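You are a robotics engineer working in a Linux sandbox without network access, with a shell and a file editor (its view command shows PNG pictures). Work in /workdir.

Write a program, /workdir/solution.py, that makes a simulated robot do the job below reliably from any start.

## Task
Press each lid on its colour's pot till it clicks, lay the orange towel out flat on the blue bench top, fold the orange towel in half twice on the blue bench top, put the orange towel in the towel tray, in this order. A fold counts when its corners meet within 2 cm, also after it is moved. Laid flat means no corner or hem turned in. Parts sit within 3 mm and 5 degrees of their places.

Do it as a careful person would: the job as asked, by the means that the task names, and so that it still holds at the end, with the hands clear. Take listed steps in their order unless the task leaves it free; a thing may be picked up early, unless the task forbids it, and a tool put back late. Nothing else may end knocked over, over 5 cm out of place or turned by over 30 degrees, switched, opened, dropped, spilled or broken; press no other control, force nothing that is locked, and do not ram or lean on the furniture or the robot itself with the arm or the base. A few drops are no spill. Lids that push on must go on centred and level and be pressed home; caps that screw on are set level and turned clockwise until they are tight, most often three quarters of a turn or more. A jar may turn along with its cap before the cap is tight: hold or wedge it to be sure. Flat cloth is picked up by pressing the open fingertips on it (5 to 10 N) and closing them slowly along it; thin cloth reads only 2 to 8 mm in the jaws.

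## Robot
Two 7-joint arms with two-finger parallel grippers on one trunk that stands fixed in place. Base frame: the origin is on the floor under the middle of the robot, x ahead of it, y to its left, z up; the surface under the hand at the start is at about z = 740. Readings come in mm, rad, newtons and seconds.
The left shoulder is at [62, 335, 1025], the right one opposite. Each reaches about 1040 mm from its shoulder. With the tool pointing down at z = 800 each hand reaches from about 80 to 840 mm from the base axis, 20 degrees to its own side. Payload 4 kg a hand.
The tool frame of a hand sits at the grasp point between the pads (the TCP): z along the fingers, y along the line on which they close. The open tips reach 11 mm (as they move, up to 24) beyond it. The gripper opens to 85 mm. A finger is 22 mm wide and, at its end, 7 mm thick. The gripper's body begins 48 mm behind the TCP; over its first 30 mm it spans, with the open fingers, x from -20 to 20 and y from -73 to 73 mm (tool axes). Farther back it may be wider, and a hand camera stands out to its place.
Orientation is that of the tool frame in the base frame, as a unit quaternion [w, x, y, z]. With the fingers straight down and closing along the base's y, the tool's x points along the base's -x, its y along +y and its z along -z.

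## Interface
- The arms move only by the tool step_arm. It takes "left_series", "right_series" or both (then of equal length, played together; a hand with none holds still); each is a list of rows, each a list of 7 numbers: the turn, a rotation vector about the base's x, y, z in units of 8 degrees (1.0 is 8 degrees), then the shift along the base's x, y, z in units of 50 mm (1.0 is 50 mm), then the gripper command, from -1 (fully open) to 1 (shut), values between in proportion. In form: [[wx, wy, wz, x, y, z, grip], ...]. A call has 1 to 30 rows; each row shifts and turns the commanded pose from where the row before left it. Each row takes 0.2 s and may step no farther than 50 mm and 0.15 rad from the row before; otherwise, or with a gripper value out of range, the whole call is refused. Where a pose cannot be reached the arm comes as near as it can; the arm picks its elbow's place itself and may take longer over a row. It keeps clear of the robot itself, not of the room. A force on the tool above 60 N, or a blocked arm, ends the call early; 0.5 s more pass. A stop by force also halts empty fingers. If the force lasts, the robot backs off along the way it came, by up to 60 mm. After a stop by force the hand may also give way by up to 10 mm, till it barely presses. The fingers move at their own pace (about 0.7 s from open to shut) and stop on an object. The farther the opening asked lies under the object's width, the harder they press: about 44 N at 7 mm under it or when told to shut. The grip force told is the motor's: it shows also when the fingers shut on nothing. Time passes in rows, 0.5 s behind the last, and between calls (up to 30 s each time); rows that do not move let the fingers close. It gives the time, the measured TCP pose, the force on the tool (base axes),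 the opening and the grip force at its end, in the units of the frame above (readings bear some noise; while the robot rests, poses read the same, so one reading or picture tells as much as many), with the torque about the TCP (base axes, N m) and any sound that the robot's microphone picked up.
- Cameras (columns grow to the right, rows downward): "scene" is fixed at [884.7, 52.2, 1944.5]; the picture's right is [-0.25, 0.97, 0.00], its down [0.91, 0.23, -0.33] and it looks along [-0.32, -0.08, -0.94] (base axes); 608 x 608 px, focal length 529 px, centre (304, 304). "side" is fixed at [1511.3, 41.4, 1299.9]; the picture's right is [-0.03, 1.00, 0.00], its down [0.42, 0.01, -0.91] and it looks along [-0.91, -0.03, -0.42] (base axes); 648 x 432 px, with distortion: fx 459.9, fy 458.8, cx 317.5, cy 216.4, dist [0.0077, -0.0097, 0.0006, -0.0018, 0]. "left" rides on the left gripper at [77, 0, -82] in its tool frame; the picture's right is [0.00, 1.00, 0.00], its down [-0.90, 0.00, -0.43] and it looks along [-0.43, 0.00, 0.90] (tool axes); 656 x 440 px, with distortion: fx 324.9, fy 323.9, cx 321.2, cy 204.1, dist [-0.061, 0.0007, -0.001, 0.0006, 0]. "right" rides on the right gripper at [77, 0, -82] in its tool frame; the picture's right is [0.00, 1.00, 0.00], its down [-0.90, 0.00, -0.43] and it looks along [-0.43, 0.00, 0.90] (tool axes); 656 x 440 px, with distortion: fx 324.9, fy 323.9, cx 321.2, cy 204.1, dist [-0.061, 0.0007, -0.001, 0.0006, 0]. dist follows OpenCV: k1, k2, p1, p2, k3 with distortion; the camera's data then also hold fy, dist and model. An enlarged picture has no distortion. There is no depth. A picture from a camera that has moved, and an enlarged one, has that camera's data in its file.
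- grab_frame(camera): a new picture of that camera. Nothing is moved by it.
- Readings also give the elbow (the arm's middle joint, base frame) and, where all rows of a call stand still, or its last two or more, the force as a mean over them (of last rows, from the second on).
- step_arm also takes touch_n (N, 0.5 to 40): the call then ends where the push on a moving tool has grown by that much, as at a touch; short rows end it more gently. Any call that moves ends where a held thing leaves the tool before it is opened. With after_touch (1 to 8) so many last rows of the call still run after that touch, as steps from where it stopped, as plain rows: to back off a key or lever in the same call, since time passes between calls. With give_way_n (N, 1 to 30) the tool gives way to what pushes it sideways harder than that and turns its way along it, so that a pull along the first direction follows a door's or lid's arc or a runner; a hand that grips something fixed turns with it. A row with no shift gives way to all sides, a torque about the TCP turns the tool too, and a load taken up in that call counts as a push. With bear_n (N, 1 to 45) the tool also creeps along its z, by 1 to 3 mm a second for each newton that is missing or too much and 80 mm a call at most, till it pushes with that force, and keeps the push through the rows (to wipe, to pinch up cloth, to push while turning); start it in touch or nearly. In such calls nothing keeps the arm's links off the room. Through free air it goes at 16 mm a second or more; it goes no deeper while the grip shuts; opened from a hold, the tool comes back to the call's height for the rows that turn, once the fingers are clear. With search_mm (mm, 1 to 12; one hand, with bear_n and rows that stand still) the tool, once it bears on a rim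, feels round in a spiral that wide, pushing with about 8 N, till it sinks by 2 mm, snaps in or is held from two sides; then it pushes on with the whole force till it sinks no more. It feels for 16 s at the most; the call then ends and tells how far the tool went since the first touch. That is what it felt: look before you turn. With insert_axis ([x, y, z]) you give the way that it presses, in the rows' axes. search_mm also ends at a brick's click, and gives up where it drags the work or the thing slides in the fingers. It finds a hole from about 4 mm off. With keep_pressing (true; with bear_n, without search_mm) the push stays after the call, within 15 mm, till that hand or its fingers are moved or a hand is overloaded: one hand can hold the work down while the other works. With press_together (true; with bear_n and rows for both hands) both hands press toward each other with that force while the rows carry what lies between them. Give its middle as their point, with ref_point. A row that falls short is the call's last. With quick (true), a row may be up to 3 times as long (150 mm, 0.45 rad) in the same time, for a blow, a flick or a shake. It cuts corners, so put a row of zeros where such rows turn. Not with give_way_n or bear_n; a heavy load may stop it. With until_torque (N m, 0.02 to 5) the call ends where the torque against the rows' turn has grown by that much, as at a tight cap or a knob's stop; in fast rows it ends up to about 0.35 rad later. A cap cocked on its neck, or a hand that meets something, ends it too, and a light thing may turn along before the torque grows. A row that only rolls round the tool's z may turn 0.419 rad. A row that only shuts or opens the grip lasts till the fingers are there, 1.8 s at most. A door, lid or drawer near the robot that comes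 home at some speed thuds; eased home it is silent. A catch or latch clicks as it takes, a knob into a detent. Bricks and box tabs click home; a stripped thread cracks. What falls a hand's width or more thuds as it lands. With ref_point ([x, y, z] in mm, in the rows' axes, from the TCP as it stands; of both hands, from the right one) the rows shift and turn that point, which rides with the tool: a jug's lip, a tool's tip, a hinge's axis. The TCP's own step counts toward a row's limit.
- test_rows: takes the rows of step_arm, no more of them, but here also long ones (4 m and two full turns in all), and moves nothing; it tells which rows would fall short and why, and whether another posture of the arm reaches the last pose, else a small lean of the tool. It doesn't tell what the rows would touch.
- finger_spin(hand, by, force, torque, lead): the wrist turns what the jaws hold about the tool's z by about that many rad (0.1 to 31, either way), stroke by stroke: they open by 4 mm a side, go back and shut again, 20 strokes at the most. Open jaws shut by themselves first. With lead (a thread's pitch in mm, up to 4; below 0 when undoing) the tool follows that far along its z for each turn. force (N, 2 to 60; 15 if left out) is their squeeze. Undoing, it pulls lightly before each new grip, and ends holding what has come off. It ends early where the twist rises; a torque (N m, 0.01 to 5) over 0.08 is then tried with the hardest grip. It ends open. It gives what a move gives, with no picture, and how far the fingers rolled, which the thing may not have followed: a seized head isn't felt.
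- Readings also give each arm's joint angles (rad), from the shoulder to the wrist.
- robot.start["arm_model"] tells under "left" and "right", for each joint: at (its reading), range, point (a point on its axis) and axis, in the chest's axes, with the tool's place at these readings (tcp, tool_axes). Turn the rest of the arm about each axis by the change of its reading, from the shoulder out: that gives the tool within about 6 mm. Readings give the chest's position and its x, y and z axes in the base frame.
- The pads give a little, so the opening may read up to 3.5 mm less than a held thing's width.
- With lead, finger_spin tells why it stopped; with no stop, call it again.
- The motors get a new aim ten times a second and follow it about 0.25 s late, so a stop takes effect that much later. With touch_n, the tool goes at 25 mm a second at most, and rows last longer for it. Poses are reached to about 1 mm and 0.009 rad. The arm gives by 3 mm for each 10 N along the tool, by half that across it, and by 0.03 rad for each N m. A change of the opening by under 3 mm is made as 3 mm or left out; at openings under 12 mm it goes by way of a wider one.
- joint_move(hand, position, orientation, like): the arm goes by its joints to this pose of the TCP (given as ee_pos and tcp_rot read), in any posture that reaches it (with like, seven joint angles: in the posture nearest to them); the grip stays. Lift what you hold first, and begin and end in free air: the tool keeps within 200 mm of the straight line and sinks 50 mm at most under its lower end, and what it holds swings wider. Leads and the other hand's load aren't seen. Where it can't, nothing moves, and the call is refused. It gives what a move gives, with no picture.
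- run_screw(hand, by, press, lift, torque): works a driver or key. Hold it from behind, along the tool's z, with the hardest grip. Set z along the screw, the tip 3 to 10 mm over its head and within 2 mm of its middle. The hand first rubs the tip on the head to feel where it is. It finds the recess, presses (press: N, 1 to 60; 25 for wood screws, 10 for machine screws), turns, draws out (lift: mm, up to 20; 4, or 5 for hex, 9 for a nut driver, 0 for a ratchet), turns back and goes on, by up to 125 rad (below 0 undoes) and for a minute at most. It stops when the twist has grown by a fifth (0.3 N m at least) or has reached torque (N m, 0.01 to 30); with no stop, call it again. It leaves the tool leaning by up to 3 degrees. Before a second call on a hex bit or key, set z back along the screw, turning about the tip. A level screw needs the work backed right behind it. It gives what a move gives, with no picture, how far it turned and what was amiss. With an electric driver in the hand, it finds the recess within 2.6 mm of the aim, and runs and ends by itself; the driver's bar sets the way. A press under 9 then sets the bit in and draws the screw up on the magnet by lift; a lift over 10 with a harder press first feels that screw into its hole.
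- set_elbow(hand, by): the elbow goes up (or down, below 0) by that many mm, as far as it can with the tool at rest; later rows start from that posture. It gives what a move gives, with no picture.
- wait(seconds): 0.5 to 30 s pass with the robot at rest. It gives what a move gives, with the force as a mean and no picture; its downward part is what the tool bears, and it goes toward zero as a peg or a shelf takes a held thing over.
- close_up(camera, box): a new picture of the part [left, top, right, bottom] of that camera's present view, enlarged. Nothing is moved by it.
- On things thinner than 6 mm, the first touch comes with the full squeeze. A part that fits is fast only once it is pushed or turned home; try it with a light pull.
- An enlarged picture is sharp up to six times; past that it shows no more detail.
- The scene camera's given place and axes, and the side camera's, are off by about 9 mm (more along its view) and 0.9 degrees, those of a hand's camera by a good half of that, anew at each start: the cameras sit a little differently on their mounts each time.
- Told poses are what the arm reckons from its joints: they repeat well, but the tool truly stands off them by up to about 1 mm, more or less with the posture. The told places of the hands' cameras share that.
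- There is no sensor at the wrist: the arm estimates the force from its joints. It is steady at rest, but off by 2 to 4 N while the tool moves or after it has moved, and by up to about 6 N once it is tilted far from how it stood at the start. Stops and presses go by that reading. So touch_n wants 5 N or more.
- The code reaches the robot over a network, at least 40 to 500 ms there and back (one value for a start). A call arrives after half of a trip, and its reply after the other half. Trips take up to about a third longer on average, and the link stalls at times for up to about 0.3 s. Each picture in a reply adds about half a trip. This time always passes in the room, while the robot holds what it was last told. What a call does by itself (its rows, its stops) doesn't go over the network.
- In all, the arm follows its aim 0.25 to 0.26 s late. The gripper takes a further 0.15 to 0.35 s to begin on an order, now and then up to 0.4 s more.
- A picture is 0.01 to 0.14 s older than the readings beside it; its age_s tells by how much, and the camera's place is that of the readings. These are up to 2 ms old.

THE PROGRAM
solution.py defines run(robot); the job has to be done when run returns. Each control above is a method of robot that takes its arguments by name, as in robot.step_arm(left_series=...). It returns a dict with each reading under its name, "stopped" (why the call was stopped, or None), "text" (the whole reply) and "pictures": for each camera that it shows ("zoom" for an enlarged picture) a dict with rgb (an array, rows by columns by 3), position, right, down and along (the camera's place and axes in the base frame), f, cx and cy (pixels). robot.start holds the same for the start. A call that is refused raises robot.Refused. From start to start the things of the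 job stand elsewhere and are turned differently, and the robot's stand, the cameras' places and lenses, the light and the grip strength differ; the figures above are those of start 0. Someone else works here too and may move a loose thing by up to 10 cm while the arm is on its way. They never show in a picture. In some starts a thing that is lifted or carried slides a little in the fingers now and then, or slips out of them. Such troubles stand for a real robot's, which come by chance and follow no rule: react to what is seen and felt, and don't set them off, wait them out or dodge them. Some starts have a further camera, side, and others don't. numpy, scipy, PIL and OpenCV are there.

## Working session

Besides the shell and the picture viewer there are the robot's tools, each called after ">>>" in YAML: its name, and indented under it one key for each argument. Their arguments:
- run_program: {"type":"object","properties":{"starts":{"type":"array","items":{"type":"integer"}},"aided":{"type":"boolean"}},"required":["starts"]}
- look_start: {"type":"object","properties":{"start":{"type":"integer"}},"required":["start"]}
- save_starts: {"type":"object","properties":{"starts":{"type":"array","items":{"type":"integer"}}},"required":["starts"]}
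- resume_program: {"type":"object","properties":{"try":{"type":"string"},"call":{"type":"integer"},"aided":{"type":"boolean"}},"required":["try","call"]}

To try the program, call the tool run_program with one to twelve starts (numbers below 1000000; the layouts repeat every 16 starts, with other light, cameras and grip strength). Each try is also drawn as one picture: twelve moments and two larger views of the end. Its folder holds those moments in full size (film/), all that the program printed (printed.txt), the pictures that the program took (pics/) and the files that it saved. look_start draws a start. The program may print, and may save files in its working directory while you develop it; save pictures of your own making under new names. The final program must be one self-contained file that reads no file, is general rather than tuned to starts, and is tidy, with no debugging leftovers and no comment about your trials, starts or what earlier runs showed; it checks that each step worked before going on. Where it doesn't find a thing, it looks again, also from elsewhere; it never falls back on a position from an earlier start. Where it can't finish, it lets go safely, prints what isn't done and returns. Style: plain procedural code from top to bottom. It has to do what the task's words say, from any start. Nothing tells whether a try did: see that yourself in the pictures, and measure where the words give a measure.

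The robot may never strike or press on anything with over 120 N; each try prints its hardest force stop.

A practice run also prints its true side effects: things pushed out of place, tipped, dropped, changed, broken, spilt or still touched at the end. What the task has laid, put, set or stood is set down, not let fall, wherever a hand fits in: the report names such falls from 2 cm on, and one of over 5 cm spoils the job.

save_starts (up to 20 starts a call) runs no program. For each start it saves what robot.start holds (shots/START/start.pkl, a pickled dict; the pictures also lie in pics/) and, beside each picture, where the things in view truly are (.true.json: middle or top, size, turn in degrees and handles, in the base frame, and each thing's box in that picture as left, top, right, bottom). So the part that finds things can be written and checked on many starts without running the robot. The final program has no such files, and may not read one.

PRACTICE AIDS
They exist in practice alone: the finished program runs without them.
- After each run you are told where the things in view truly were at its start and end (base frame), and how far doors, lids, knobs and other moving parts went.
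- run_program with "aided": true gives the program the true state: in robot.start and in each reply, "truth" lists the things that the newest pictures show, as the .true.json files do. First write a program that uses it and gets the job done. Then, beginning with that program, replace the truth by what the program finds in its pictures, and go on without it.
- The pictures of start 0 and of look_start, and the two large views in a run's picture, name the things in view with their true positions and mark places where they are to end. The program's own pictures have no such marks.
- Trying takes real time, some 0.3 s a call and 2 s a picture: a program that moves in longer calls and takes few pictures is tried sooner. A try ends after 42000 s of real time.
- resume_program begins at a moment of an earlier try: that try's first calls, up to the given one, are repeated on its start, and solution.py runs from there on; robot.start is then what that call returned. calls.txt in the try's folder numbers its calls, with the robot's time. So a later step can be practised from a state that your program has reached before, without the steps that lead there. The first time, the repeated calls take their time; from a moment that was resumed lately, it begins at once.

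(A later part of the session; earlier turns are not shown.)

```bash
cd /workdir && cat src/20_seeing.py src/30_lids.py
```

```text
# ---------------------------------------------------------------- seeing

def view_pose(hand, target, distance, turn=0.0):
    """The pose whose camera looks at a point from that distance, as steeply as the arm's reach lets it."""
    outward = bearing(hand, target)
    for extra in range(0, 60, 3):
        lean = 23 * heading(outward + turn) + extra * heading(outward)
        at = pose((0, 0), 0, outward + 180 + turn, OPEN, lean)
        at[:3] = target - tool_axes(at) @ (CAMERA_PLACE + distance * SIGHT_LINE)
        if within_reach(hand, at):
            break
    return at


def snap(hand):
    """A picture from the hand's camera, with the camera's place and axes put right."""
    move({hand: aim[hand]})
    picture = state["robot"].grab_frame(camera=hand)["pictures"][hand]
    tool = measured_axes(hand)
    told_axes = np.column_stack([picture["right"], picture["down"], picture["along"]])
    smooth = cv2.GaussianBlur(picture["rgb"], (0, 0), 0.8).astype(np.float32) / 255
    return {
        "hand": hand, "tool": tool, "rgb": smooth, "hsv": cv2.cvtColor(smooth, cv2.COLOR_RGB2HSV),
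        "place": np.array(picture["position"]) + tool @ mount[hand][:3],
        "axes": Rotation.from_rotvec(tool @ mount[hand][3:]).as_matrix() @ told_axes,
        "lens": np.array([[picture["f"], 0, picture["cx"]],
                          [0, picture.get("fy", picture["f"]), picture["cy"]], [0, 0, 1]], float),
        "distortion": np.array(picture.get("dist", np.zeros(5)), float)}


def look(hand, place, z, distance, turn=0.0):
    travel(hand, view_pose(hand, np.array([place[0], place[1], z]), distance, turn))
    return snap(hand)


def on_level(view, pixels, z):
    """Where the rays through these pixels meet the level z."""
    flat = cv2.undistortPoints(np.reshape(pixels, (-1, 1, 2)).astype(float), view["lens"], view["distortion"])
    rays = np.column_stack([flat[:, 0], np.ones(len(flat))]) @ view["axes"].T
    return view["place"][:2] + rays[:, :2] * (z - view["place"][2]) / np.minimum(rays[:, 2:], -0.05)


def to_pixels(view, points):
    local = (np.reshape(points, (-1, 3)) - view["place"]) @ view["axes"]
    flat = local[:, :2] / np.maximum(local[:, 2:], 1.0)
    square = np.minimum((flat ** 2).sum(1, keepdims=True), 3.0)
    k1, k2, p1, p2, k3 = view["distortion"]
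    bent = flat * (1 + square * (k1 + square * (k2 + square * k3)) + 2 * flat @ [[p2], [p1]]) + square * [p2, p1]
    return bent * np.diag(view["lens"])[:2] + view["lens"][:2, 2]


def sample(view, image, points):
    """The values of an image of this view at some points of the room."""
    columns, rows = np.round(to_pixels(view, points)).astype(int).T
    return image[rows.clip(0, image.shape[0] - 1), columns.clip(0, image.shape[1] - 1)]


def outlines(mask, least_area):
    found = cv2.findContours(mask.astype(np.uint8), cv2.RETR_EXTERNAL, cv2.CHAIN_APPROX_NONE)[0]
    return [outline[:, 0] for outline in found if cv2.contourArea(outline) > least_area]


def tinted(hsv, hue, spread, least_saturation):
    return (np.abs(wrap(hsv[..., 0] - hue)) < spread) & (hsv[..., 1] > least_saturation) & (hsv[..., 2] > 0.1)


def fit_circle(points):
    """Centre, radius and scatter of the circle through some points."""
    middle = points.mean(0)
    offsets = points - middle
    terms = np.column_stack([2 * offsets, np.ones(len(points))])
    centre = middle + np.linalg.lstsq(terms, (offsets ** 2).sum(1), rcond=None)[0][:2]
    radii = np.linalg.norm(points - centre, axis=1)
    return centre, radii.mean(), radii.std()


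# ---------------------------------------------------------------- pots and lids

PAINTS = {"red": (1, 10, 0.42), "yellow": (50, 12, 0.55), "green": (110, 30, 0.35), "purple": (270, 28, 0.35)}
POT_TOP, PAINT_RADIUS = BENCH + 46, 17.9
LID_MIDDLE, LID_RADIUS = BENCH + 9, 24.5
LID_SINK = 6.2   # a lid that has come down this far from its pot's top sits over the rim all round
POT_SIDE_SPOTS = [(480, -420), (720, -420), (420, -620), (650, -620), (450, -220), (720, -220)]


def discs(view, colour, z, radius, tolerance):
    """Centres of the round patches of a colour that would have about that radius at the level z."""
    mask = tinted(view["hsv"], *PAINTS[colour]).astype(np.uint8)
    centres = []
    for outline in outlines(cv2.morphologyEx(mask, cv2.MORPH_OPEN, np.ones((3, 3))), 120):
        centre, size, scatter = fit_circle(on_level(view, outline, z))
        if abs(size / radius - 1) < tolerance and scatter < 0.055 * radius:
            centres.append(centre)
    return centres


def ring(place, radius, z):
    return [np.append(place + radius * heading(angle), z) for angle in range(0, 360, 15)]


def open_pots(view, colour):
    """Centres of the patches of paint of a colour; the white rim round them tells them from lids."""
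    def saturation(centre, radius):
        return np.median(sample(view, view["hsv"][..., 1], ring(centre, radius, POT_TOP)))

    return [centre for centre in discs(view, colour, POT_TOP, PAINT_RADIUS, 0.13)
            if saturation(centre, PAINT_RADIUS + 3) < 0.62 * saturation(centre, 5)]


def lid_at(view, colour, place):
    """Whether a lid's colour shows all round a place on the bench."""
    return sample(view, tinted(view["hsv"], *PAINTS[colour][:2], 0.2), ring(place, 17, BENCH + 12)).mean() > 0.8


def nearest(places, to, within):
    close = [place for place in places if length(place - to) < within]
    return min(close, key=lambda place: length(place - to)) if close else None


def note_lids(view):
    """Remembers the lids that lie on the bench in this view; gives those seen."""
    seen = {}
    for colour in PAINTS:
        for centre in discs(view, colour, LID_MIDDLE, LID_RADIUS + 0.7, 0.09):
            if all(length(centre - pot) > 45 for pot in state["pots"].values()):
                seen[colour] = centre
    state["lids"].update(seen)
    return seen


def find_pots():
    pots = state["pots"]
    for turn in (0, 70, -70):
        for spot in POT_SIDE_SPOTS:
            view = look("right", spot, POT_TOP, 420, turn)
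            for colour in PAINTS:
                for centre in open_pots(view, colour):
                    pots.setdefault(colour, centre)
            if len(pots) == len(PAINTS):
                return
    raise Trouble("not all pots were found")


def calibrate(hand, viewpoints):
    """Finds how a hand's camera sits on its mount by looking at the open pots from several sides.

    The right hand also measures where the pots stand; the left one takes their places as given.
    """
    colours = list(PAINTS)
    pots = np.array([state["pots"][colour] for colour in colours])
    sightings = []
    for count, (offset, distance, turn) in enumerate(viewpoints, 1):
        view = look(hand, pots.mean(0) + offset, POT_TOP, distance, turn)
        for index, colour in enumerate(colours):
            centre = nearest(open_pots(view, colour), pots[index], 35)
            if centre is not None:
                sightings.append((index, view, np.append(centre, POT_TOP) - view["place"]))
        if count >= 5 and len(sightings) >= 16:
            break
    if len(sightings) < 6:
        raise Trouble(f"the {hand} camera does not see the pots")

    def misfit(guess):
        misses = [guess[:3] / 20, guess[3:6] * 40, guess[6:] * (0.001 if hand == "right" else 10)]
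        for index, view, ray in sightings:
            place = view["place"] + view["tool"] @ guess[:3]
            ray = Rotation.from_rotvec(view["tool"] @ guess[3:6]).apply(ray)
            hit = place + ray * (POT_TOP - place[2]) / ray[2]
            misses.append(hit[:2] - pots[index] - guess[6:].reshape(-1, 2)[index])
        return np.concatenate(misses)

    best = least_squares(misfit, np.zeros(6 + pots.size), x_scale="jac", loss="soft_l1").x
    note('calib', hand, len(sightings), np.round(best[:3], 1), np.round(np.degrees(best[3:6]), 2), 'rms', misfit(best)[14:].std().round(2), np.round(pots + best[6:].reshape(-1, 2), 1).tolist())  #dev
    mount[hand] = best[:6]
    state["pots"] = dict(zip(colours, pots + best[6:].reshape(-1, 2)))


def survey():
    state.update(pots={}, lids={})
    find_pots()
    calibrate("right", [((0, -70), 190, -90), ((0, 40), 260, -80), ((0, 0), 380, 0), ((0, -40), 230, 90),
                        ((0, 70), 190, 80), ((70, 0), 220, 40), ((-70, 0), 220, -40)])
    for spot in POT_SIDE_SPOTS[:2]:
        note_lids(look("right", spot, BENCH, 430))
    park("right")
    move({"right": shifted(aim["right"], [-100, -60, 0])})
    calibrate("left", [((0, 0), 330, 0), ((0, 20), 230, -50), ((0, 0), 280, 60), ((-40, 30), 200, 10),
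                       ((60, 30), 260, -20), ((0, 60), 300, 30), ((-60, 0), 320, -60)])
    park("left")


def find_lid(colour):
    """Looks round until the lid is seen on the bench: where it lay last, then all over this side."""
    spots = [state["lids"].pop(colour)] if colour in state["lids"] else []
    for turn in (0, 70, -70):
        for spot in spots + POT_SIDE_SPOTS:
            if colour in note_lids(look("right", spot, BENCH, 430, turn)):
                return
    raise Trouble(f"the {colour} lid was not found")


def lid_grip(colour):
    """The pose that takes a lid by its rim with the most room for the fingers.

    A far lid is reached by leaning about the closing line, which keeps it level between the pads.
    """
    lid = state["lids"][colour]
    pots = np.array(list(state["pots"].values()))
    middle, along = pots.mean(0), np.linalg.svd(pots - pots.mean(0))[2][0]
    rack = [(middle + along * way, 32, 42) for way in np.arange(-140, 141, 20)]
    others = [(place, LID_RADIUS, 42) for name, place in state["lids"].items() if name != colour]
    obstacles = rack + others + [(pot, LID_RADIUS + 8, 68) for pot in pots]
    choices = []
    for turn in range(-90, 91, 10):
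        yaw = bearing("right", lid) + 180 + turn
        closing, across = heading(yaw + 90), heading(yaw + 180)
        room = min(length(np.maximum(np.abs([(place - lid) @ closing, (place - lid) @ across]) - [span, 11], 0))
                   - radius for place, radius, span in obstacles)
        for lean in range(0, 46, 3):
            at = pose(lid, BENCH + 2.5 + 11 * np.sin(np.radians(lean)), yaw, 64, lean * across)
            at[:3] -= tool_axes(at)[:, 2] * tip_reach(2 * LID_RADIUS)
            if within_reach("right", at) and within_reach("right", shifted(at, [0, 0, 90])):
                choices.append((min(room, 15) - 0.3 * lean - 0.02 * abs(turn), at))
                break
    if not choices:
        raise Trouble(f"the {colour} lid is out of reach")
    return max(choices, key=lambda choice: choice[0])[1]


def holds_lid():
    return abs(reading("right", "gripper_width") - 2 * LID_RADIUS + 1) < 4


def pick_lid(colour):
    """Takes a lid off the bench; gives the pose it was taken in, or None."""
    if colour not in state["lids"]:
        find_lid(colour)
    for _ in range(4):
        expected = state["lids"][colour]
        travel("right", shifted(lid_grip(colour), [0, 0, 90], OPEN))
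        if colour not in note_lids(snap("right")):
            if not any(colour in note_lids(look("right", expected, BENCH, 240, turn)) for turn in (60, -60)):
                find_lid(colour)
        if length(state["lids"][colour] - expected) > 15:
            continue
        grip = lid_grip(colour)
        note('lid', colour, np.round(state['lids'][colour], 1), np.round(grip, 1))  #dev
        travel("right", shifted(grip, [0, 0, 24]), height=grip[2] + 70)
        if lid_at(snap("right"), colour, state["lids"][colour]):
            break
    else:
        return None
    move({"right": grip}, step=5, touch_n=7)
    if reading("right", "ee_pos")[2] < grip[2] + 4:
        set_opening(["right"], 0)
        if holds_lid():
            return grip
        set_opening(["right"], grip[6])
    move({"right": shifted(aim["right"], [0, 0, 90])})
    return None


def heard_click():
    return any("heard" in line and ("snap" in line or "click" in line) for line in state["told"].splitlines())


def bring_lid(colour, grip):
    """Carries the held lid over its pot; gives the pose that has it level with the pot's top, or None."""
    lid, pot = state["lids"][colour], state["pots"][colour]
    turn = wrap(bearing("right", pot) - bearing("right", lid))
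    spin = Rotation.from_euler("z", turn, degrees=True).as_matrix()[:2, :2]
    seat = pose(pot + spin @ (grip[:2] - lid), grip[2] + POT_TOP - BENCH, grip[5] + turn, 0, spin @ grip[3:5])
    lifted = shifted(aim["right"], [0, 0, POT_TOP - BENCH + 12])
    if not (move({"right": lifted}, {"right": shifted(seat, [*(45 * heading(seat[5])), 14])}, step=30) and holds_lid()):
        return None
    seen = nearest(open_pots(snap("right"), colour), pot, 120)
    note('pot', colour, np.round(pot, 1), seen)  #dev
    if seen is not None and length(seen - pot) > 3:
        seat = shifted(seat, seen - pot)
        state["pots"][colour] = seen
    seat = shifted(seat, inject(colour))  #dev
    arrived = move({"right": shifted(seat, [0, 0, 12])}, {"right": shifted(seat, [0, 0, 3])}, step=15)
    return seat if arrived and holds_lid() else None


def seat_lid(seat):
    """Lowers the lid onto its pot, and feels round on the rim if need be; tells whether it sank over the rim."""
    move({"right": shifted(seat, [0, 0, -12])}, step=2, touch_n=6)
    deep_enough = max(seat[2], aim["right"][2] - 0.5) - LID_SINK
    if aim["right"][2] > deep_enough and not heard_click():
        move({"right": aim["right"], "rows": 2}, bear_n=10, search_mm=4, insert_axis=[0, 0, -1])
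    note('seated', round(seat[2] - aim['right'][2], 1), np.round(aim['right'][:2] - seat[:2], 1))  #dev
    return heard_click() or aim["right"][2] < deep_enough


def put_lid_back(grip):
    above, near, down = ({"right": shifted(grip, [0, 0, rise], 0)} for rise in (POT_TOP - BENCH + 16, 18, -3))
    move({"right": shifted(aim["right"], [0, 0, 20])}, above, near, step=25)
    move(down, step=3, touch_n=6)


def press_lid_home(colour):
    """Presses the middle of a seated lid with the shut fingertips, harder and harder; tells whether it clicked."""
    pot = state["pots"][colour]
    on_top = pose(pot, POT_TOP + 5 + tip_reach(0), bearing("right", pot) + 180, 0)
    if not travel("right", shifted(on_top, [0, 0, 30]), height=on_top[2] + 30):
        return False
    set_opening(["right"], 0)
    move({"right": shifted(on_top, [0, 0, 8])}, step=15)
    move({"right": shifted(on_top, [0, 0, -3])}, step=3, touch_n=6)
    for _ in range(10):
        if heard_click() or reading("right", "ft_force")[2] > 47:
            break
        if not move({"right": shifted(aim["right"], [0, 0, -3])}, step=1.5):
            break
    clicked = heard_click()
    move({"right": shifted(on_top, [0, 0, 60])})
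    return clicked


def cap_pot(colour):
    """Puts a lid on its pot and presses it till it clicks; a lid that does not seat is set down and taken afresh."""
    for _ in range(6):
        grip = pick_lid(colour)
        if grip is None:
            continue
        seat = bring_lid(colour, grip)
        seated = seat is not None and seat_lid(seat)
        clicked = seated and heard_click()
        if not seated and holds_lid():
            put_lid_back(grip)
        set_opening(["right"], grip[6])
        move({"right": shifted(aim["right"], [0, 0, 45 if seated else 90])})
        if seated and (clicked or press_lid_home(colour) or press_lid_home(colour)):
            del state["lids"][colour]
            return
    raise Trouble(f"the {colour} lid did not click onto its pot")


def cap_pots():
    survey()
    for colour in PAINTS:
        cap_pot(colour)
    park("right")
def inject(colour):  #dev
    if not state.get('inject') or colour in state.setdefault('injected', []): return [0, 0]  #dev
    state['injected'].append(colour); way = state['inject'] * heading(np.random.default_rng().uniform(0, 360)); note('inject', np.round(way, 1)); return way  #dev
```

```bash
cd /workdir && cat src/35_bench.py src/40_towelsight.py; cat build.py; cat dev/latch.py dev/story.py; ls dev
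```

```text
# ---------------------------------------------------------------- the free strip of bench

TRAY_RIM, TRAY_HALF = BENCH + 35, np.array([150.0, 120.0])
RACK_HALF = np.array([152.0, 30.0])
PLAN_ORIGIN, PLAN_SHAPE = np.array([150, -650]), (900, 1400)


def disc_kernel(radius):
    return cv2.getStructuringElement(cv2.MORPH_ELLIPSE, (2 * radius + 1, 2 * radius + 1))


def look_down(hand, place, distance):
    """A view from straight above a place, its long side along x and the fingers out of the way."""
    park(OTHER[hand])
    target = place + [0, SIDE[hand] * distance / 10]
    return look(hand, target, BENCH, distance, -SIDE[hand] * 90 - bearing(hand, target))


def redrawn(view, z):
    """The level z of a view as seen from above at 1 mm a cell, rows along x and columns along y."""
    rows, columns = (size // 5 for size in PLAN_SHAPE)
    cells = np.stack(np.mgrid[:rows, :columns], -1) * 5 + 2 + PLAN_ORIGIN
    pixels = to_pixels(view, np.dstack([cells, np.full((rows, columns), z)])).reshape(rows, columns, 2)
    return cv2.remap(view["rgb"], cv2.resize(pixels.astype(np.float32), PLAN_SHAPE[::-1]), None, cv2.INTER_LINEAR)


def largest_outline(mask, least_area):
    """The places round the largest patch of a redrawn view."""
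    return max(outlines(mask, least_area), key=cv2.contourArea, default=np.zeros((0, 2)))[:, ::-1] + 1.0 * PLAN_ORIGIN


def box_round(points):
    """Centre, long axis (pointing ahead) and sizes of the smallest rectangle round some points."""
    centre, sizes, angle = cv2.minAreaRect(points.astype(np.float32))
    return np.array(centre), heading(wrap(angle + 90 * (sizes[0] < sizes[1]), 180)), np.sort(sizes)[::-1]


def tones(rgb):
    """How much bluer and how much lighter than the bench each cell is."""
    red, green, blue = np.moveaxis(np.log(rgb + 0.02), -1, 0)
    lit = rgb.max(-1) > 0.2
    bench = lit & (np.abs(blue - red - np.percentile((blue - red)[lit], 75)) < 0.08)
    return blue - red - np.median((blue - red)[bench]), green - np.median(green[bench])


def find_tray(spots):
    """Looks down on these spots till it has the white tray squarely below the camera."""
    for distance in (520, 440):
        for spot in spots:
            for _ in range(3):
                blueness, lightness = tones(redrawn(look_down("left", spot, distance), TRAY_RIM))
                white = (np.abs(blueness + 0.39) < 0.31) & (lightness > np.maximum(-0.05, 0.2 + blueness))
                outline = largest_outline(cv2.morphologyEx(white.astype(np.uint8), cv2.MORPH_OPEN, disc_kernel(1)), 15000)
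                if len(outline) == 0:
                    break
                centre, along, sizes = box_round(outline)
                note('tray', np.round(centre), round(angle_of(along)), np.round(sizes))  #dev
                if length(centre - spot) < 100 and np.abs(sizes - 2 * TRAY_HALF).max() < 14:
                    state["tray"] = (centre, along, TRAY_HALF)
                    return
                spot = centre
    raise Trouble("the tray was not found")


def find_near_edge():
    """Where the blue of the bench begins, coming from the robot."""
    for back in (60, 140, 0):
        spot = np.array([state["rack"][0][0] - back, state["middle"]])
        blueness, lightness = tones(redrawn(look_down("left", spot, 480), BENCH))
        column = int(spot[1] - PLAN_ORIGIN[1])
        blue = ((np.abs(blueness) < 0.14) & (lightness > -0.5))[:, column - 150:column + 50].mean(1) > 0.6
        first = np.argmax(np.convolve(blue, np.ones(12), "valid") == 12)
        if 0 < first < state["rack"][0][0] - RACK_HALF[0] - PLAN_ORIGIN[0] + 10:
            return float(PLAN_ORIGIN[0] + first)
    raise Trouble("the bench's edge was not found")


def tray_spots():
    return [state["rack"][0] + offset for offset in ((70, 660), (70, 900), (300, 660), (70, 420), (300, 900))]


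def find_free_strip():
    """Finds the strip between the pots' rack and the tray, and the bench's near edge."""
    pots = np.array(list(state["pots"].values()))
    state["rack"] = (pots.mean(0), np.linalg.svd(pots - pots.mean(0))[2][0], RACK_HALF)
    find_tray(tray_spots())
    bounds = [centre[1] + way * (half @ np.abs(along[::-1]))
              for (centre, along, half), way in ((state["rack"], 1), (state["tray"], -1))]
    state["middle"] = np.mean(bounds)
    state["near"] = find_near_edge()
    note('strip', state['near'], np.round(bounds))  #dev


def strip_place(depth, aside=0.0):
    """A place on the free strip, that far in from the near edge."""
    return np.array([state["near"] + depth, state["middle"] + aside])


def outside(box, place):
    """How far a place is outside the rack or the tray; below 0 inside."""
    centre, along, half_sizes = state[box]
    beyond = np.abs([(place - centre) @ along, (place - centre) @ left_of(along)]) - half_sizes
    return length(np.maximum(beyond, 0)) + min(beyond.max(), 0)


def room_at(place):
    """How far a place is from the rack, the tray's walls and the near edge."""
    return min(place[0] - state["near"] + 12, outside("rack", place), abs(outside("tray", place) + 3) - 3)


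# ---------------------------------------------------------------- seeing the towel

TOWEL_LENGTH, TOWEL_WIDTH = 426.0, 294.0


def plan_of(view, z=BENCH + 2):
    """Where a view shows orange, where cloth (stripes included) and where bare ground, and the towel's outline."""
    rgb = redrawn(view, z)
    hsv = cv2.cvtColor(rgb, cv2.COLOR_RGB2HSV)
    orange = tinted(hsv, 19, 10, 0.45)
    if orange.any():
        hue, saturation, brightness = np.median(hsv[orange], axis=0)
        orange = tinted(hsv, hue, 7, max(0.45, 0.68 * saturation)) & (hsv[..., 2] > 0.33 * brightness)
    orange = cv2.morphologyEx(orange.astype(np.uint8), cv2.MORPH_OPEN, disc_kernel(2))
    cloth = cv2.morphologyEx(orange, cv2.MORPH_CLOSE, disc_kernel(9))
    cloth = cv2.morphologyEx(cloth, cv2.MORPH_OPEN, disc_kernel(3))
    return {"orange": orange, "cloth": cloth, "bare": (cloth == 0) & (hsv[..., 2] > 0.25),
            "rgb": rgb,  #dev
            "outline": largest_outline(cloth, 2500)}


def share(plan, layer, places):
    """The part of some places at which a layer of the plan is set."""
    rows, columns = np.round(np.reshape(places, (-1, 2)) - PLAN_ORIGIN).astype(int).T
    return plan[layer][rows.clip(0, PLAN_SHAPE[0] - 1), columns.clip(0, PLAN_SHAPE[1] - 1)].mean()


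def patch(origin, first, first_steps, second, second_steps):
    return [origin + a * first + b * second for a in first_steps for b in second_steps]


def evenly_spaced(outline):
    closed = np.vstack([outline, outline[:1]])
    closed[1:-1] = (closed[:-2] + closed[1:-1] + closed[2:]) / 3
    run = np.append(0, np.cumsum(np.linalg.norm(np.diff(closed, axis=0), axis=1)))
    return np.column_stack([np.interp(np.arange(0, run[-1]), run, closed[:, axis]) for axis in (0, 1)])


def fit_line(points):
    """A point on the line, its direction from the first point to the last, and the scatter about it."""
    middle = points.mean(0)
    along, across = np.linalg.svd(points - middle, full_matrices=False)[2]
    return middle, along * np.sign(along @ (points[-1] - points[0])), np.std(points @ across)


def crossing(start, first, end, second):
    """Where the line from `start` along `first` meets that from `end` along `second`."""
    return start + first * np.linalg.solve(np.column_stack([first, -second]), end - start)[0]


def stripe_mismatch(plan, start, hem, side):
    """Near 0 where the cloth is plain along that hem and then shows one stripe running with it."""
    profile = np.array([share(plan, "orange", patch(start, hem, range(7, 45, 2), side, [way])) for way in range(60)])
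    stripe = 18 + np.argmin(profile[18:56])
    return profile[stripe] + 1 - profile[5:stripe - 10].mean()


def corners_of(plan):
    """The points that stick out of the towel's outline, those most like a corner of its own first.

    Each has its tip, the directions of its hem and side, and a flaw: under 1 for a corner that is square,
    has straight edges, lies clear on the bench and shows the first stripe along its hem.
    """
    if len(plan["outline"]) == 0:
        return []
    points = evenly_spaced(plan["outline"])
    before, after = np.roll(points, 28, 0), np.roll(points, -28, 0)
    bulge = np.linalg.norm(points - (before + after) / 2, axis=1)
    corners = []
    for index in np.argsort(-bulge):
        if bulge[index] < 9:
            break
        nearby = np.take(bulge, range(index - 20, index + 21), mode="wrap")
        if bulge[index] < nearby.max() or not share(plan, "cloth", (before[index] + after[index]) / 2):
            continue
        (start, first, wobble), (end, second, waver) = (
            fit_line(np.take(points, index + way * np.arange(7, 52), 0, mode="wrap")) for way in (1, -1))
        skew = abs(np.degrees(np.arccos(np.clip(first @ second, -1, 1))) - 90)
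        tip = points[index]
        if skew < 40:
            tip = crossing(start, first, end, second)
        mismatch, hem, side = min(((stripe_mismatch(plan, tip, hem, side), hem, side)
                                   for hem, side in ((first, second), (second, first))), key=lambda fit: fit[0])
        around = patch(tip, hem, range(0, 41, 8), side, [-8]) + patch(tip, side, range(0, 41, 8), hem, [-8])
        flaws = [skew / 20, max(wobble, waver) / 2.2, length(tip - points[index]) / 9, mismatch / 0.5,
                 (1 - share(plan, "bare", around)) / 0.4, 1.5 * (tip[0] < state["near"] + 6)]
        corners.append({"tip": tip if length(tip - points[index]) < 9 else points[index], "hem": hem, "side": side,
                        "inward": unit(hem + side), "flaw": max(flaws), "woven": max(flaws) < 1.3})
        corners[-1]['flaws'] = np.round(flaws, 2)  #dev
    return sorted(corners, key=lambda corner: corner["flaw"])


def hem_end(plan, corner):
    """Follows a hem from its corner along the outline; gives its other end, or None if too little of it is bare."""
    points = evenly_spaced(plan["outline"])
    start = np.argmin(np.linalg.norm(points - corner["tip"], axis=1))
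    track = max((np.take(points, start + way * np.arange(350), 0, mode="wrap") for way in (1, -1)),
                key=lambda track: (track[40] - track[0]) @ corner["hem"])
    for end in range(60, 330):
        back = unit(track[end - 55] - track[end])
        if unit(track[end] - track[end + 12]) @ back < np.cos(np.radians(40)):
            break
    sense = np.sign(left_of(corner["hem"]) @ corner["side"])
    stretches = [(track[way], unit(track[way + 50] - track[way])) for way in range(20, end - 80, 20)]
    striped = [stripe_mismatch(plan, place, hem, sense * left_of(hem)) < 0.5 for place, hem in stretches]
    tip, side = track[end + 4], -sense * left_of(back)
    if not 215 < length(tip - corner["tip"]) < TOWEL_WIDTH + 14 or np.mean(striped) < 0.8:
        return None
    return {"tip": tip, "hem": back, "side": side, "inward": unit(back + side), "flaw": 2.0, "woven": True}


def bare_hems(plan):
    """The hems that lie open to the hands, the best first, each as its clean corner and its other end."""
    corners = corners_of(plan)
    hems = []
    for corner in corners:
        end = hem_end(plan, corner) if corner["flaw"] < 1.2 else None
        if end:
            match = [other for other in corners if length(other["tip"] - end["tip"]) < 16 and other["flaw"] < 1]
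            hems.append((corner, match[0] if match and match[0]["hem"] @ end["hem"] > 0.8 else end))
    return sorted(hems, key=lambda hem: 20 * (hem[0]["flaw"] + hem[1]["flaw"]) - length(hem[0]["tip"] - hem[1]["tip"]))


def shape_of(plan):
    """The four-sided figure that the towel's edges make.

    It has a centre, a long axis, sizes and corners; `gaps` tells how far the cloth stays short of each corner,
    `ends` how much the lengths of facing edges differ, and `stray` how crooked the worst edge is.
    """
    points = evenly_spaced(plan["outline"])
    centre, along, sizes = box_round(points)
    edges = []
    for outward, half in zip((along, left_of(along), -along, -left_of(along)), np.tile(sizes / 2, 2)):
        ahead, aside = (points - centre) @ outward, (points - centre) @ left_of(outward)
        abreast = np.abs(aside) < 0.7 * (sizes.sum() / 2 - half)
        on_edge = abreast & (ahead > min(half / 2, ahead[abreast].max() - 10))
        edges.append(fit_line(points[on_edge][np.argsort(aside[on_edge])]))
    corners = np.array([crossing(*edge[:2], *following[:2]) for edge, following in zip(edges, edges[1:] + edges[:1])])
    lengths = np.linalg.norm(corners - np.roll(corners, -1, 0), axis=1).reshape(2, 2)
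    shape = {"centre": corners.mean(0), "along": unit(corners[0] - corners[1] + corners[3] - corners[2]),
             "sizes": lengths.mean(0), "ends": np.ptp(lengths, axis=0), "corners": corners,
             "gaps": np.linalg.norm(points - corners[:, None], axis=2).min(1), "stray": max(edge[2] for edge in edges)}
    note('shape', np.round(shape['centre']), round(angle_of(shape['along'])), *[np.round(shape[k], 1) for k in ('sizes', 'ends', 'gaps', 'stray')])  #dev
    return shape


def on_stripe(plan, place, across):
    """The place moved along `across` onto the middle of the stripe beside it."""
    ways = np.arange(-20, 21)
    pale = [1.001 - share(plan, "orange", patch(place, across, [way], left_of(across), range(-10, 11, 2)))
            for way in ways]
    return place + across * np.average(ways, weights=pale)


def edge_near(plan, place, inward):
    """The place moved along `inward` onto the edge of the cloth beside it."""
    ways = np.arange(-32, 33)
    covered = sum(share(plan, "cloth", patch(place, inward, [way], left_of(inward), range(-12, 13, 2))) for way in ways)
    return place + inward * (ways[-1] + 1 - covered)


def undisturbed(plan, hands):
    """Whether these hands' cameras see the towel where the plan has it."""
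    roomy = {"cloth": cv2.dilate(plan["cloth"], disc_kernel(12))}
    seen = [plan_of(snap(hand), BENCH + 4)["outline"] for hand in hands]
    note('undisturbed', [round(share(roomy, 'cloth', o), 3) if len(o) else None for o in seen])  #dev
    return all(len(outline) and share(roomy, "cloth", outline) > 0.9 for outline in seen)


def overview(distance=520.0, expected=None):
    """A plan of the whole towel, wherever it lies."""
    spots = [strip_place(*spot) for spot in ((230, 0), (230, 200), (230, -200), (430, 0), (230, 400), (230, -400))]
    for spot in spots if expected is None else [expected] + spots:
        for _ in range(3):
            plan = plan_of(look_down("left" if spot[1] > -120 else "right", spot, distance))
            if len(plan["outline"]) == 0:
                break
            seen = (plan["outline"].min(0) + plan["outline"].max(0)) / 2
            if abs(seen[1] - spot[1]) < 35 and abs(seen[0] - spot[0]) < 120:
                break
            spot = seen
        if len(plan["outline"]):
            report('overview')  #dev
            return plan
    raise Trouble("the towel was not found")
"""build.py [final] [runfile]: joins src/*.py into solution.py"""
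import sys,glob,re
final='final' in sys.argv
alt=[a for a in sys.argv[1:] if a.endswith('.py')]
files=sorted(glob.glob('/workdir/src/[0-9]*.py'))
text=''.join(open(f).read() for f in files)+''.join('\n\n'+open(f).read() for f in alt)
if final: text=''.join(l for l in text.splitlines(True) if not l.rstrip().endswith('#dev'))
else: text=text.replace('import cv2\n',"import sys; sys.path.insert(0,'/workdir/dev')\nfrom tracer import Trace\nnote=lambda *a:None\nimport cv2\n",1)
open('/workdir/solution.py','w').write(text)
compile(text,'solution.py','exec'); print(len(text.splitlines()),'lines')
import glob,re,numpy as np
rows=[]
for f in sorted(glob.glob('/workdir/runs/0[2-9]*/trace.txt')):
    L=open(f).read().split('\n'); calls=[]; pt=None
    for l in L:
        m=re.match(r'(\d+) step (\S+) (.*) t=([\d.]+)',l)
        if m: calls.append(dict(n=int(m[1]),who=m[2],opt=m[3],t=float(m[4]),h={}))
        m=re.match(r'     ([lr]) \[(.*?)\] F=\[(.*?)\] w=([\d.]+) g=([\d.]+)',l)
        if m and calls: calls[-1]['h'][m[1]]=(float(m[4]),float(m[5]),float(m[3].split(',')[2]))
    for i,c in enumerate(calls):
        if c['who'].startswith('ease_up') and i>1:
            p=calls[i-1]
            for h in c['h']:
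                if h in p['h']:
                    later=[d['h'][h][:2] for d in calls[i+1:i+4] if h in d['h']]
                    rows.append((f[14:-10],c['n'],h,p['who'].split('<')[0][:6],'bear' in p['opt'],len(p['h']),round(p['t']-calls[i-2]['t'],1),p['h'][h],c['h'][h][:2],later[-1] if later else None))
print(len(rows))
for r in rows:
    if r[0]>='038': print(*r)
"""story.py RUNGLOB: the towel part of a trace, short"""
import sys,glob,re,numpy as np
for run in sorted(glob.glob('/workdir/runs/'+sys.argv[1])):
    print('==',run[14:]); t=0; n=0; on=False; tw=None; pre=None; ex=''; head=''
    for l in open(run+'/trace.txt'):
        l=l.rstrip(); m=re.search(r' t=([\d.]+)',l)
        if m: t=float(m[1])
        if re.match(r'\d+ ',l): n=int(l.split()[0]); head=l.split()[2]
        if l.startswith('     towel'): tw=np.array(eval(l[11:l.index('open')]))
        if l.startswith('## tray'): on=True
        if not on and 'all' not in sys.argv: continue
        c=lambda x:re.sub(r'array|np.float64|\s+(?=[\s\],])|\.(?=[,\] ])|(?<=\[) +','',x)
        if l.startswith('## examine'):
            f=re.findall(r'\]\), array\(\[([^\]]*)\]',l); ex=round(max(map(float,f[0].split(','))),1) if f else None
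        elif l.startswith('## pinched'):
            p=np.array(re.search(r'\[([^\]]*)\]',l)[1].split(),float); d=np.linalg.norm(tw[:,:2]-p,axis=1) if tw is not None else [0]
            w=l.split(' w ')[1].split(); print(f'   {n} t{t:.0f} pinch {l.split()[2][0]} c{np.argmin(d)}@{min(d):.0f} flaw {ex} w {w[0]} lean {w[4]} tw {w[6]}'); ex=''
        elif l.startswith('## LOST'): print(n,f't{t:.0f} LOST',re.findall(r'in (\w+)',l))
        elif l.startswith('## peaks'): print('  ',n,'peaks',re.findall(r'\), ([\d.]+), (?:np.float64\()?(-?[\d.]+)\)?, (\d+)\)',l)[:3])
        elif l.startswith('## taut'): print('  ',l[3:].split('[')[0])
        elif l.startswith('## REPORT'):
            if 'overview' in l or 'smoothed' in l: o=eval(l[l.index('[['):]); print('  ',n,l[10:l.index('[[')],[q[2] for q in o])
        elif l.startswith('## shape'):
            x=c(l[9:]); sz=re.findall(r'\[([^\]]*)\]',x)
            if float(sz[-1].split()[0])<60 and float(x.split()[-1])<7 and x!=pre: print('      shape',x)
            pre=x
        elif l.startswith('## undist'):
            if min(eval(l[15:].replace('None','0')))<.97: print('  ',n,c(l[3:]))
        elif l.startswith(('## ACTION','## STAGE','## strip','## tray','## keeper','## strokes','REF')): print(n,f't{t:.0f}',c(l[3:])[:110])
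        elif '!!' in l and 'changed by as much' not in l and 'pushes with' not in l: print('  ',n,head[:40],l.strip()[3:130])
__pycache__
brief.py
calib.pkl
calib.py
calib2.py
common.py
crop.py
dry.py
exp1.py
exp10.py
exp11.py
exp12.py
exp13.py
exp14.py
exp15.py
exp16.py
exp17.py
exp18.py
exp19.py
exp2.py
exp20.py
exp21.py
exp22.py
exp3.py
exp4.py
exp5.py
exp6.py
exp7.py
exp8.py
exp9.py
expA.py
grips.py
latch.py
layouts.py
lib.py
lidstat.py
mounts.pkl
ov.py
pinches.py
pk.py
prof.py
pstat.py
reach.py
shapetest.py
sheet.py
show.py
story.py
tracer.py
traytest.py
tri.py
tri2.py
viz.py
who.py
zoom.py
zs.py
```

```bash
cd /workdir && python3 dev/latch.py | tail -130; cat dev/tracer.py; ls runs | tail -30
```

```text
121
038_start100 173 r work_f True 1 7.6 (4.1, 3.4, 8.7) (2.3, 21.2) (2.3, 21.6)
038_start100 197 l work_f True 1 7.8 (5.5, 4.3, 8.9) (2.3, 21.9) (2.3, 21.9)
038_start100 210 r work_f True 1 3.2 (0.0, 17.3, 9.4) (0.0, 17.5) (40.0, 0.1)
038_start100 221 r work_f True 1 3.2 (0.0, 18.1, 9.5) (0.0, 17.7) (40.0, 0.1)
038_start100 232 r work_f True 1 8.6 (6.1, 4.6, 9.2) (2.0, 22.3) (2.0, 22.0)
038_start101 169 l work_f True 1 4.0 (3.9, 28.9, 9.2) (2.1, 28.9) (2.1, 28.7)
038_start101 192 l work_f True 1 8.4 (3.7, 4.3, 9.7) (2.3, 28.7) (2.3, 28.9)
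038_start101 206 r work_f True 1 4.5 (7.1, 26.4, 7.6) (5.5, 22.2) (2.8, 28.4)
038_start101 235 l work_f True 2 8.0 (3.9, 4.3, 9.2) (3.9, 3.3) (0.0, 23.0)
038_start101 235 r work_f True 2 8.0 (5.5, 6.3, 8.3) (2.3, 28.7) (2.3, 28.7)
038_start102 344 r work_f True 1 7.7 (0.8, 36.4, 8.7) (0.8, 37.0) (24.0, 0.1)
038_start102 355 r work_f True 1 8.1 (5.5, 5.3, 8.9) (1.9, 37.1) (1.6, 37.1)
038_start102 381 l work_f True 1 8.3 (4.0, 6.0, 8.4) (2.4, 37.1) (1.9, 36.4)
038_start102 394 r work_f True 1 4.1 (1.9, 36.7, 8.2) (1.9, 36.7) (1.9, 36.5)
038_start103 191 r work_f True 1 9.4 (6.5, 2.9, 9.9) (2.5, 21.8) (2.5, 22.0)
038_start103 204 l work_f True 1 9.2 (8.7, 9.4, 9.1) (2.5, 21.5) (2.5, 22.2)
038_start103 224 l work_f True 1 5.8 (2.5, 21.8, 8.6) (2.5, 21.9) (2.5, 21.6)
038_start103 257 l work_f True 2 5.1 (2.5, 22.1, 9.2) (2.5, 21.5) (2.5, 21.6)
038_start103 257 r work_f True 2 5.1 (2.5, 21.4, 9.3) (2.5, 22.3) (2.5, 21.9)
038_start103 277 l work_f True 2 9.3 (6.5, 3.5, 9.1) (2.5, 22.3) (7.1, 5.1)
038_start103 277 r work_f True 2 9.3 (5.6, 3.3, 9.6) (2.5, 22.0) (6.8, 3.5)
038_start103 281 l work_f True 2 11.1 (7.1, 5.1, 6.5) (3.1, 22.1) (3.1, 21.3)
038_start103 281 r work_f True 2 11.1 (6.8, 3.5, 7.1) (4.0, 21.9) (4.0, 21.9)
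038_start103 303 l grip_c False 2 12.6 (3.7, 17.0, 1.7) (3.1, 16.1) (40.3, 0.0)
038_start103 303 r grip_c False 2 12.6 (2.8, 2.2, -1.9) (2.8, 2.2) (39.7, 0.1)
038_start105 172 r work_f True 1 7.8 (3.6, 6.6, 8.1) (2.9, 3.7) (2.9, 2.9)
038_start105 185 l work_f True 1 7.8 (4.7, 6.7, 9.8) (2.9, 31.7) (2.9, 31.2)
038_start105 205 l work_f True 1 9.0 (3.6, 4.5, 8.9) (2.9, 3.3) (2.5, 32.5)
038_start105 238 l work_f True 2 9.8 (3.6, 9.7, 9.1) (2.9, 7.3) (2.9, 6.4)
038_start105 238 r work_f True 2 9.8 (2.5, 32.6, 9.9) (2.5, 31.7) (2.5, 31.8)
038_start105 258 l work_f True 2 13.4 (4.0, 31.5, 9.0) (4.0, 32.2) (4.0, 31.7)
038_start105 258 r work_f True 2 13.4 (3.2, 6.6, 9.6) (2.9, 5.5) (3.2, 31.6)
038_start105 262 l work_f True 2 5.0 (4.0, 31.7, 8.5) (4.0, 31.7) (79.9, 0.1)
038_start105 262 r work_f True 2 5.0 (3.2, 31.6, 7.1) (2.9, 31.7) (80.6, 0.0)
038_start106 180 l work_f True 2 13.1 (5.2, 3.8, 8.1) (2.4, 34.5) (2.4, 34.8)
038_start106 180 r work_f True 2 13.1 (5.2, 3.4, 9.2) (2.4, 34.8) (2.4, 34.8)
038_start106 199 l work_f True 2 9.2 (2.4, 34.7, 8.9) (2.4, 35.3) (2.4, 34.9)
038_start106 199 r work_f True 2 9.2 (6.4, 7.3, 9.1) (3.6, 34.7) (3.6, 34.7)
038_start106 236 l work_f True 2 8.1 (4.4, 5.3, 9.5) (2.4, 34.6) (2.4, 34.6)
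038_start106 236 r work_f True 2 8.1 (3.2, 6.5, 8.3) (2.8, 5.1) (2.8, 5.5)
038_start106 256 l work_f True 2 9.4 (5.2, 7.3, 9.5) (4.8, 6.8) (5.6, 6.8)
038_start106 256 r work_f True 2 9.4 (2.4, 34.9, 9.7) (2.4, 34.8) (5.2, 5.3)
038_start106 260 l work_f True 2 8.3 (5.6, 6.8, 7.1) (5.2, 5.5) (5.2, 5.6)
038_start106 260 r work_f True 2 8.3 (5.2, 5.3, 7.7) (4.4, 3.9) (4.4, 3.4)
038_start107 163 r work_f True 1 7.8 (6.4, 3.8, 9.7) (2.4, 20.6) (2.4, 21.1)
038_start107 189 l work_f True 1 9.3 (4.0, 3.0, 8.8) (2.4, 21.4) (2.4, 20.9)
038_start107 202 r work_f True 1 7.7 (7.2, 7.9, 8.9) (3.2, 20.5) (3.2, 20.6)
038_start107 222 r work_f True 1 9.1 (4.5, 2.5, 8.6) (2.4, 20.5) (2.4, 21.5)
038_start108 328 r work_f True 1 9.2 (4.3, 5.3, 9.1) (2.4, 42.7) (2.0, 42.4)
038_start108 341 l work_f True 1 4.6 (1.5, 42.7, 8.7) (1.5, 42.8) (1.5, 42.4)
038_start108 361 l work_f True 1 9.0 (4.1, 10.2, 8.8) (2.8, 5.6) (2.8, 5.3)
038_start108 394 l work_f True 2 9.0 (5.6, 7.1, 9.2) (2.4, 42.7) (2.4, 43.0)
038_start108 394 r work_f True 2 9.0 (4.8, 6.7, 8.8) (2.0, 42.6) (2.0, 43.5)
038_start108 414 l work_f True 2 9.0 (5.2, 9.1, 8.5) (5.2, 9.0) (3.6, 42.4)
038_start108 414 r work_f True 2 9.0 (2.4, 42.9, 9.6) (2.4, 42.7) (3.6, 42.9)
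038_start108 418 l work_f True 2 6.6 (3.6, 42.4, 7.5) (3.6, 42.9) (3.6, 42.7)
038_start108 418 r work_f True 2 6.6 (3.6, 42.9, 7.0) (3.6, 42.4) (3.6, 42.6)
038_start109 167 l work_f True 1 3.2 (2.8, 31.5, 10.2) (2.8, 32.1) (2.3, 31.1)
038_start109 191 r work_f True 1 9.6 (3.9, 4.4, 8.6) (2.3, 31.8) (2.3, 32.0)
038_start109 204 l work_f True 1 5.4 (3.2, 31.7, 9.2) (3.2, 32.2) (3.2, 31.9)
038_start109 224 l work_f True 1 8.6 (3.2, 3.7, 8.9) (2.3, 31.9) (2.3, 31.4)
038_start110 169 r work_f True 1 4.9 (2.5, 30.8, 9.2) (2.5, 30.6) (2.5, 30.7)
038_start110 182 l work_f True 1 8.7 (7.3, 21.8, 8.4) (2.5, 7.2) (2.5, 6.6)
038_start110 202 l work_f True 1 9.0 (3.9, 4.3, 8.4) (2.5, 31.3) (2.5, 31.0)
038_start110 235 l work_f True 2 5.1 (2.5, 30.8, 8.5) (2.5, 30.6) (2.5, 31.0)
038_start110 235 r work_f True 2 5.1 (2.5, 31.4, 9.5) (2.5, 30.7) (2.5, 30.9)
038_start110 255 l work_f True 2 4.7 (3.9, 30.0, 9.3) (3.9, 31.0) (4.8, 8.3)
038_start110 255 r work_f True 2 4.7 (2.5, 30.5, 9.2) (2.5, 31.2) (3.6, 31.2)
038_start110 259 l work_f True 2 8.1 (4.8, 8.3, 7.5) (4.8, 8.0) (4.8, 8.1)
038_start110 259 r work_f True 2 8.1 (3.6, 31.2, 7.3) (3.6, 30.6) (3.6, 30.6)
038_start97 182 r work_f True 1 8.6 (3.6, 6.1, 8.9) (2.7, 3.8) (2.7, 4.1)
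038_start97 195 l work_f True 1 8.4 (5.3, 7.2, 10.3) (2.7, 34.5) (2.7, 35.2)
038_start97 215 l work_f True 1 3.6 (0.0, 28.3, 9.6) (0.0, 27.9) (23.6, 0.1)
038_start97 226 l work_f True 1 9.0 (4.4, 8.1, 9.0) (4.1, 5.3) (3.6, 4.6)
038_start99 175 r work_f True 1 9.0 (6.1, 4.0, 8.5) (2.6, 29.7) (2.6, 29.8)
038_start99 189 l work_f True 1 7.7 (4.8, 3.1, 9.1) (2.6, 29.6) (2.6, 29.9)
038_start99 215 l work_f True 2 10.5 (3.5, 2.9, 8.0) (1.9, 29.9) (2.6, 29.5)
038_start99 215 r work_f True 2 10.5 (2.6, 29.8, 8.9) (2.6, 29.9) (2.6, 29.2)
040_start105 15 r work_f True 1 6.2 (4.3, 31.8, 7.4) (4.0, 32.0) (4.0, 31.8)
041_start105 7 r work_f True 1 42.9 (44.3, 14.4, 28.3) (4.7, 11.6) (4.0, 31.6)
042_start105 6 r work_f True 1 4.4 (4.3, 32.0, 8.9) (4.3, 31.3) None
043_start105 6 r work_f True 1 9.2 (4.0, 8.2, 8.8) (2.9, 3.9) None
044_start105 6 r work_f True 1 9.2 (4.7, 6.8, 8.0) (4.3, 5.1) None
045_start105 6 r work_f True 1 9.0 (4.7, 6.0, 9.1) (2.5, 31.3) None
046_start105 18 l work_f True 2 9.7 (3.6, 31.9, 10.1) (3.6, 31.9) (40.0, 0.1)
046_start105 18 r work_f True 2 9.7 (5.0, 7.8, 8.8) (2.9, 31.7) (40.0, 0.1)
046_start105 40 l work_f True 2 9.2 (4.0, 31.6, 8.6) (3.6, 31.6) (3.6, 31.7)
046_start105 40 r work_f True 2 9.2 (6.1, 14.9, 8.6) (3.6, 32.1) (3.6, 31.3)
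046_start105 67 l grip_c False 2 8.4 (3.6, 31.9, 0.5) (3.6, 31.7) (3.6, 32.1)
046_start105 67 r grip_c False 2 8.4 (4.0, 31.9, 0.3) (4.0, 31.4) (3.6, 31.6)
047_start105 6 l work_f True 2 8.8 (4.7, 8.4, 9.2) (4.7, 7.2) (4.7, 8.4)
047_start105 6 r work_f True 2 8.8 (5.0, 6.5, 10.5) (2.5, 31.3) (2.5, 31.5)
048_start105 6 l work_f True 2 10.2 (4.7, 6.9, 9.0) (4.7, 6.9) (40.0, 0.1)
048_start105 6 r work_f True 2 10.2 (2.5, 31.4, 11.4) (2.5, 31.8) (40.0, 0.2)
048_start105 15 l work_f True 2 9.0 (6.1, 11.8, 8.6) (6.1, 11.8) (6.1, 12.0)
048_start105 15 r work_f True 2 9.0 (7.2, 12.7, 9.4) (4.0, 32.3) (4.0, 32.1)
049_start105 17 r work_f True 1 7.8 (5.0, 5.1, 10.5) (2.9, 31.7) (38.9, 0.1)
050_start105 17 r work_f True 1 7.8 (5.0, 5.1, 10.5) (2.9, 31.7) (2.9, 32.4)
050_start105 26 l work_f True 1 8.5 (4.3, 7.0, 9.5) (4.3, 7.4) (4.3, 6.8)
050_start105 53 l grip_c False 2 13.6 (4.0, 31.0, 1.7) (3.6, 30.4) (39.6, 0.1)
050_start105 53 r grip_c False 2 13.6 (2.5, 28.0, -3.2) (2.5, 28.5) (40.3, 0.0)
050_start105 70 l grip_c False 2 7.9 (3.6, 31.3, 0.1) (3.6, 31.8) (40.7, 0.0)
050_start105 70 r grip_c False 2 7.9 (2.2, 32.0, -0.8) (2.2, 31.7) (40.0, 0.1)
050_start105 87 l grip_c False 2 12.8 (3.6, 31.9, 1.6) (3.6, 31.8) (3.6, 32.0)
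050_start105 87 r grip_c False 2 12.8 (2.2, 31.5, -3.1) (2.2, 31.6) (2.2, 31.3)
051_start105 17 r work_f True 1 7.8 (4.7, 7.2, 9.1) (3.6, 3.1) (3.6, 3.3)
051_start105 26 l work_f True 1 8.4 (4.7, 6.0, 8.7) (4.7, 5.2) (4.7, 6.1)
052_start105 17 r work_f True 1 7.8 (5.0, 5.1, 10.5) (2.9, 31.7) (2.9, 32.4)
052_start105 26 l work_f True 1 8.2 (4.0, 8.7, 8.3) (4.0, 9.0) (4.0, 9.0)
052_start105 55 l work_f True 2 2.8 (6.5, 13.2, 8.3) (4.0, 32.2) (40.3, 0.0)
052_start105 55 r work_f True 2 2.8 (2.5, 32.3, 4.9) (2.5, 31.9) (40.3, 0.1)
052_start105 75 l work_f True 2 2.8 (5.8, 16.4, 6.8) (4.0, 31.7) (4.0, 32.1)
052_start105 75 r work_f True 2 2.8 (4.7, 9.2, 6.4) (4.3, 8.3) (4.0, 7.6)
054_start105 25 r work_f True 1 8.0 (4.7, 5.4, 8.8) (2.5, 32.2) (2.5, 32.1)
054_start105 51 r work_f True 1 8.4 (6.5, 13.0, 9.6) (4.0, 7.0) (4.0, 6.4)
054_start105 77 r work_f True 1 3.4 (4.0, 31.8, 9.2) (4.0, 31.6) (4.0, 31.5)
054_start105 86 l work_f True 1 3.4 (3.6, 32.4, 8.3) (3.6, 31.8) (3.6, 31.9)
054_start105 119 l grip_c False 2 2.7 (6.1, 5.3, 1.1) (6.1, 4.3) (5.8, 4.7)
054_start105 119 r grip_c False 2 2.7 (4.0, 31.8, -1.3) (3.6, 31.4) (3.6, 30.4)
055_start105 17 r work_f True 1 8.7 (4.7, 9.3, 8.6) (3.2, 5.2) (3.2, 5.5)
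055_start105 25 l work_f True 1 9.4 (4.3, 6.4, 8.7) (4.3, 6.8) (4.7, 6.2)
"""Development wrapper: writes each call, its reply and the truth to trace.txt; keeps pictures with their state."""
import numpy as np, time, pickle, sys, builtins, cv2
class Trace:
    def __init__(s,robot):
        s.r=robot; s.start=robot.start; s.Refused=robot.Refused; s.f=open('trace.txt','w',buffering=1); s.n=0; s.t0=time.time(); s.state=robot.start
    def note(s,*a): s.f.write('## '+' '.join(map(str,a))+'\n')
    def __getattr__(s,name):
        def call(**kw):
            try: r=getattr(s.r,name)(**kw)
            except s.Refused as e:
                s.f.write(f'REFUSED {name} {e}\n'); raise
            s.n+=1
            opts={k:(len(v) if k.endswith('series') else v) for k,v in kw.items() if k not in('like','orientation')}
            fr=sys._getframe(1); who=[]
            while fr and fr.f_code.co_name!='run' and len(who)<4: who.append(fr.f_code.co_name); fr=fr.f_back
            line=f"{s.n} {name[:4]} {'<'.join(w for w in who if w not in('move','<genexpr>'))} {' '.join(f'{k[:5]}={v}' for k,v in opts.items())}"
            if 'time' in r:
                s.state=r
                line+=f" t={r['time']} real={time.time()-s.t0:.0f}"
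                for h in('left','right'):
                    if h+'_series' in kw or kw.get('hand')==h: line+=f"\n     {h[0]} {r[h+'_ee_pos']} F={r[h+'_ft_force']} w={r[h+'_gripper_width']} g={r[h+'_grasp_force']} q={np.round(r[h+'_joint angles'],1).tolist()}"
                ex=[l for l in r['text'].split('\n') if not l.startswith(('time','left_','right_','chest')) and 'joints allow' not in l and not l.startswith('stops so far')]
                if ex: line+='\n     !! '+' | '.join(ex)
                for t in r.get('truth',[]):
                    if t['name']=='orange towel':
                        x=f"\n     towel {np.round(t['own_corners']).astype(int).tolist()} open={t['lies_open']} top={t['top_z']}"
                        if x!=getattr(s,'__dict__').get('lt'): line+=x; s.lt=x
                    elif 'lid' in t['name']:
                        x=(t['centre'],t['tilt'])
                        if x!=s.__dict__.get(t['name']): line+=f"\n     {t['name']} {x}"; s.__dict__[t['name']]=x
            elif name=='test_rows': line+=' '+r['text']
            for c,p in r['pictures'].items():
                q={k:v for k,v in p.items() if k!='rgb'}; q['jpg']=cv2.imencode('.png',p['rgb'])[1]
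                pickle.dump(dict(mount=dict(sys._getframe(1).f_globals.get('mount',{})),cam=q,camera=kw.get('camera'),who=who,truth=r.get('truth'),state={k:v for k,v in s.state.items() if k not in('pictures','text')}),open(f'shot_{s.n:03d}.pkl','wb'))
            s.f.write(line+'\n')
            return r
        return call
def load(f):
    d=pickle.load(open(f,'rb')); d['cam']['rgb']=cv2.imdecode(d['cam'].pop('jpg'),1); return d
037_start1
038_start100
038_start101
038_start102
038_start103
038_start105
038_start106
038_start107
038_start108
038_start109
038_start110
038_start97
038_start99
039_start105
040_start105
041_start105
042_start105
043_start105
044_start105
045_start105
046_start105
047_start105
048_start105
049_start105
050_start105
051_start105
052_start105
053_start105
054_start105
055_start105
```

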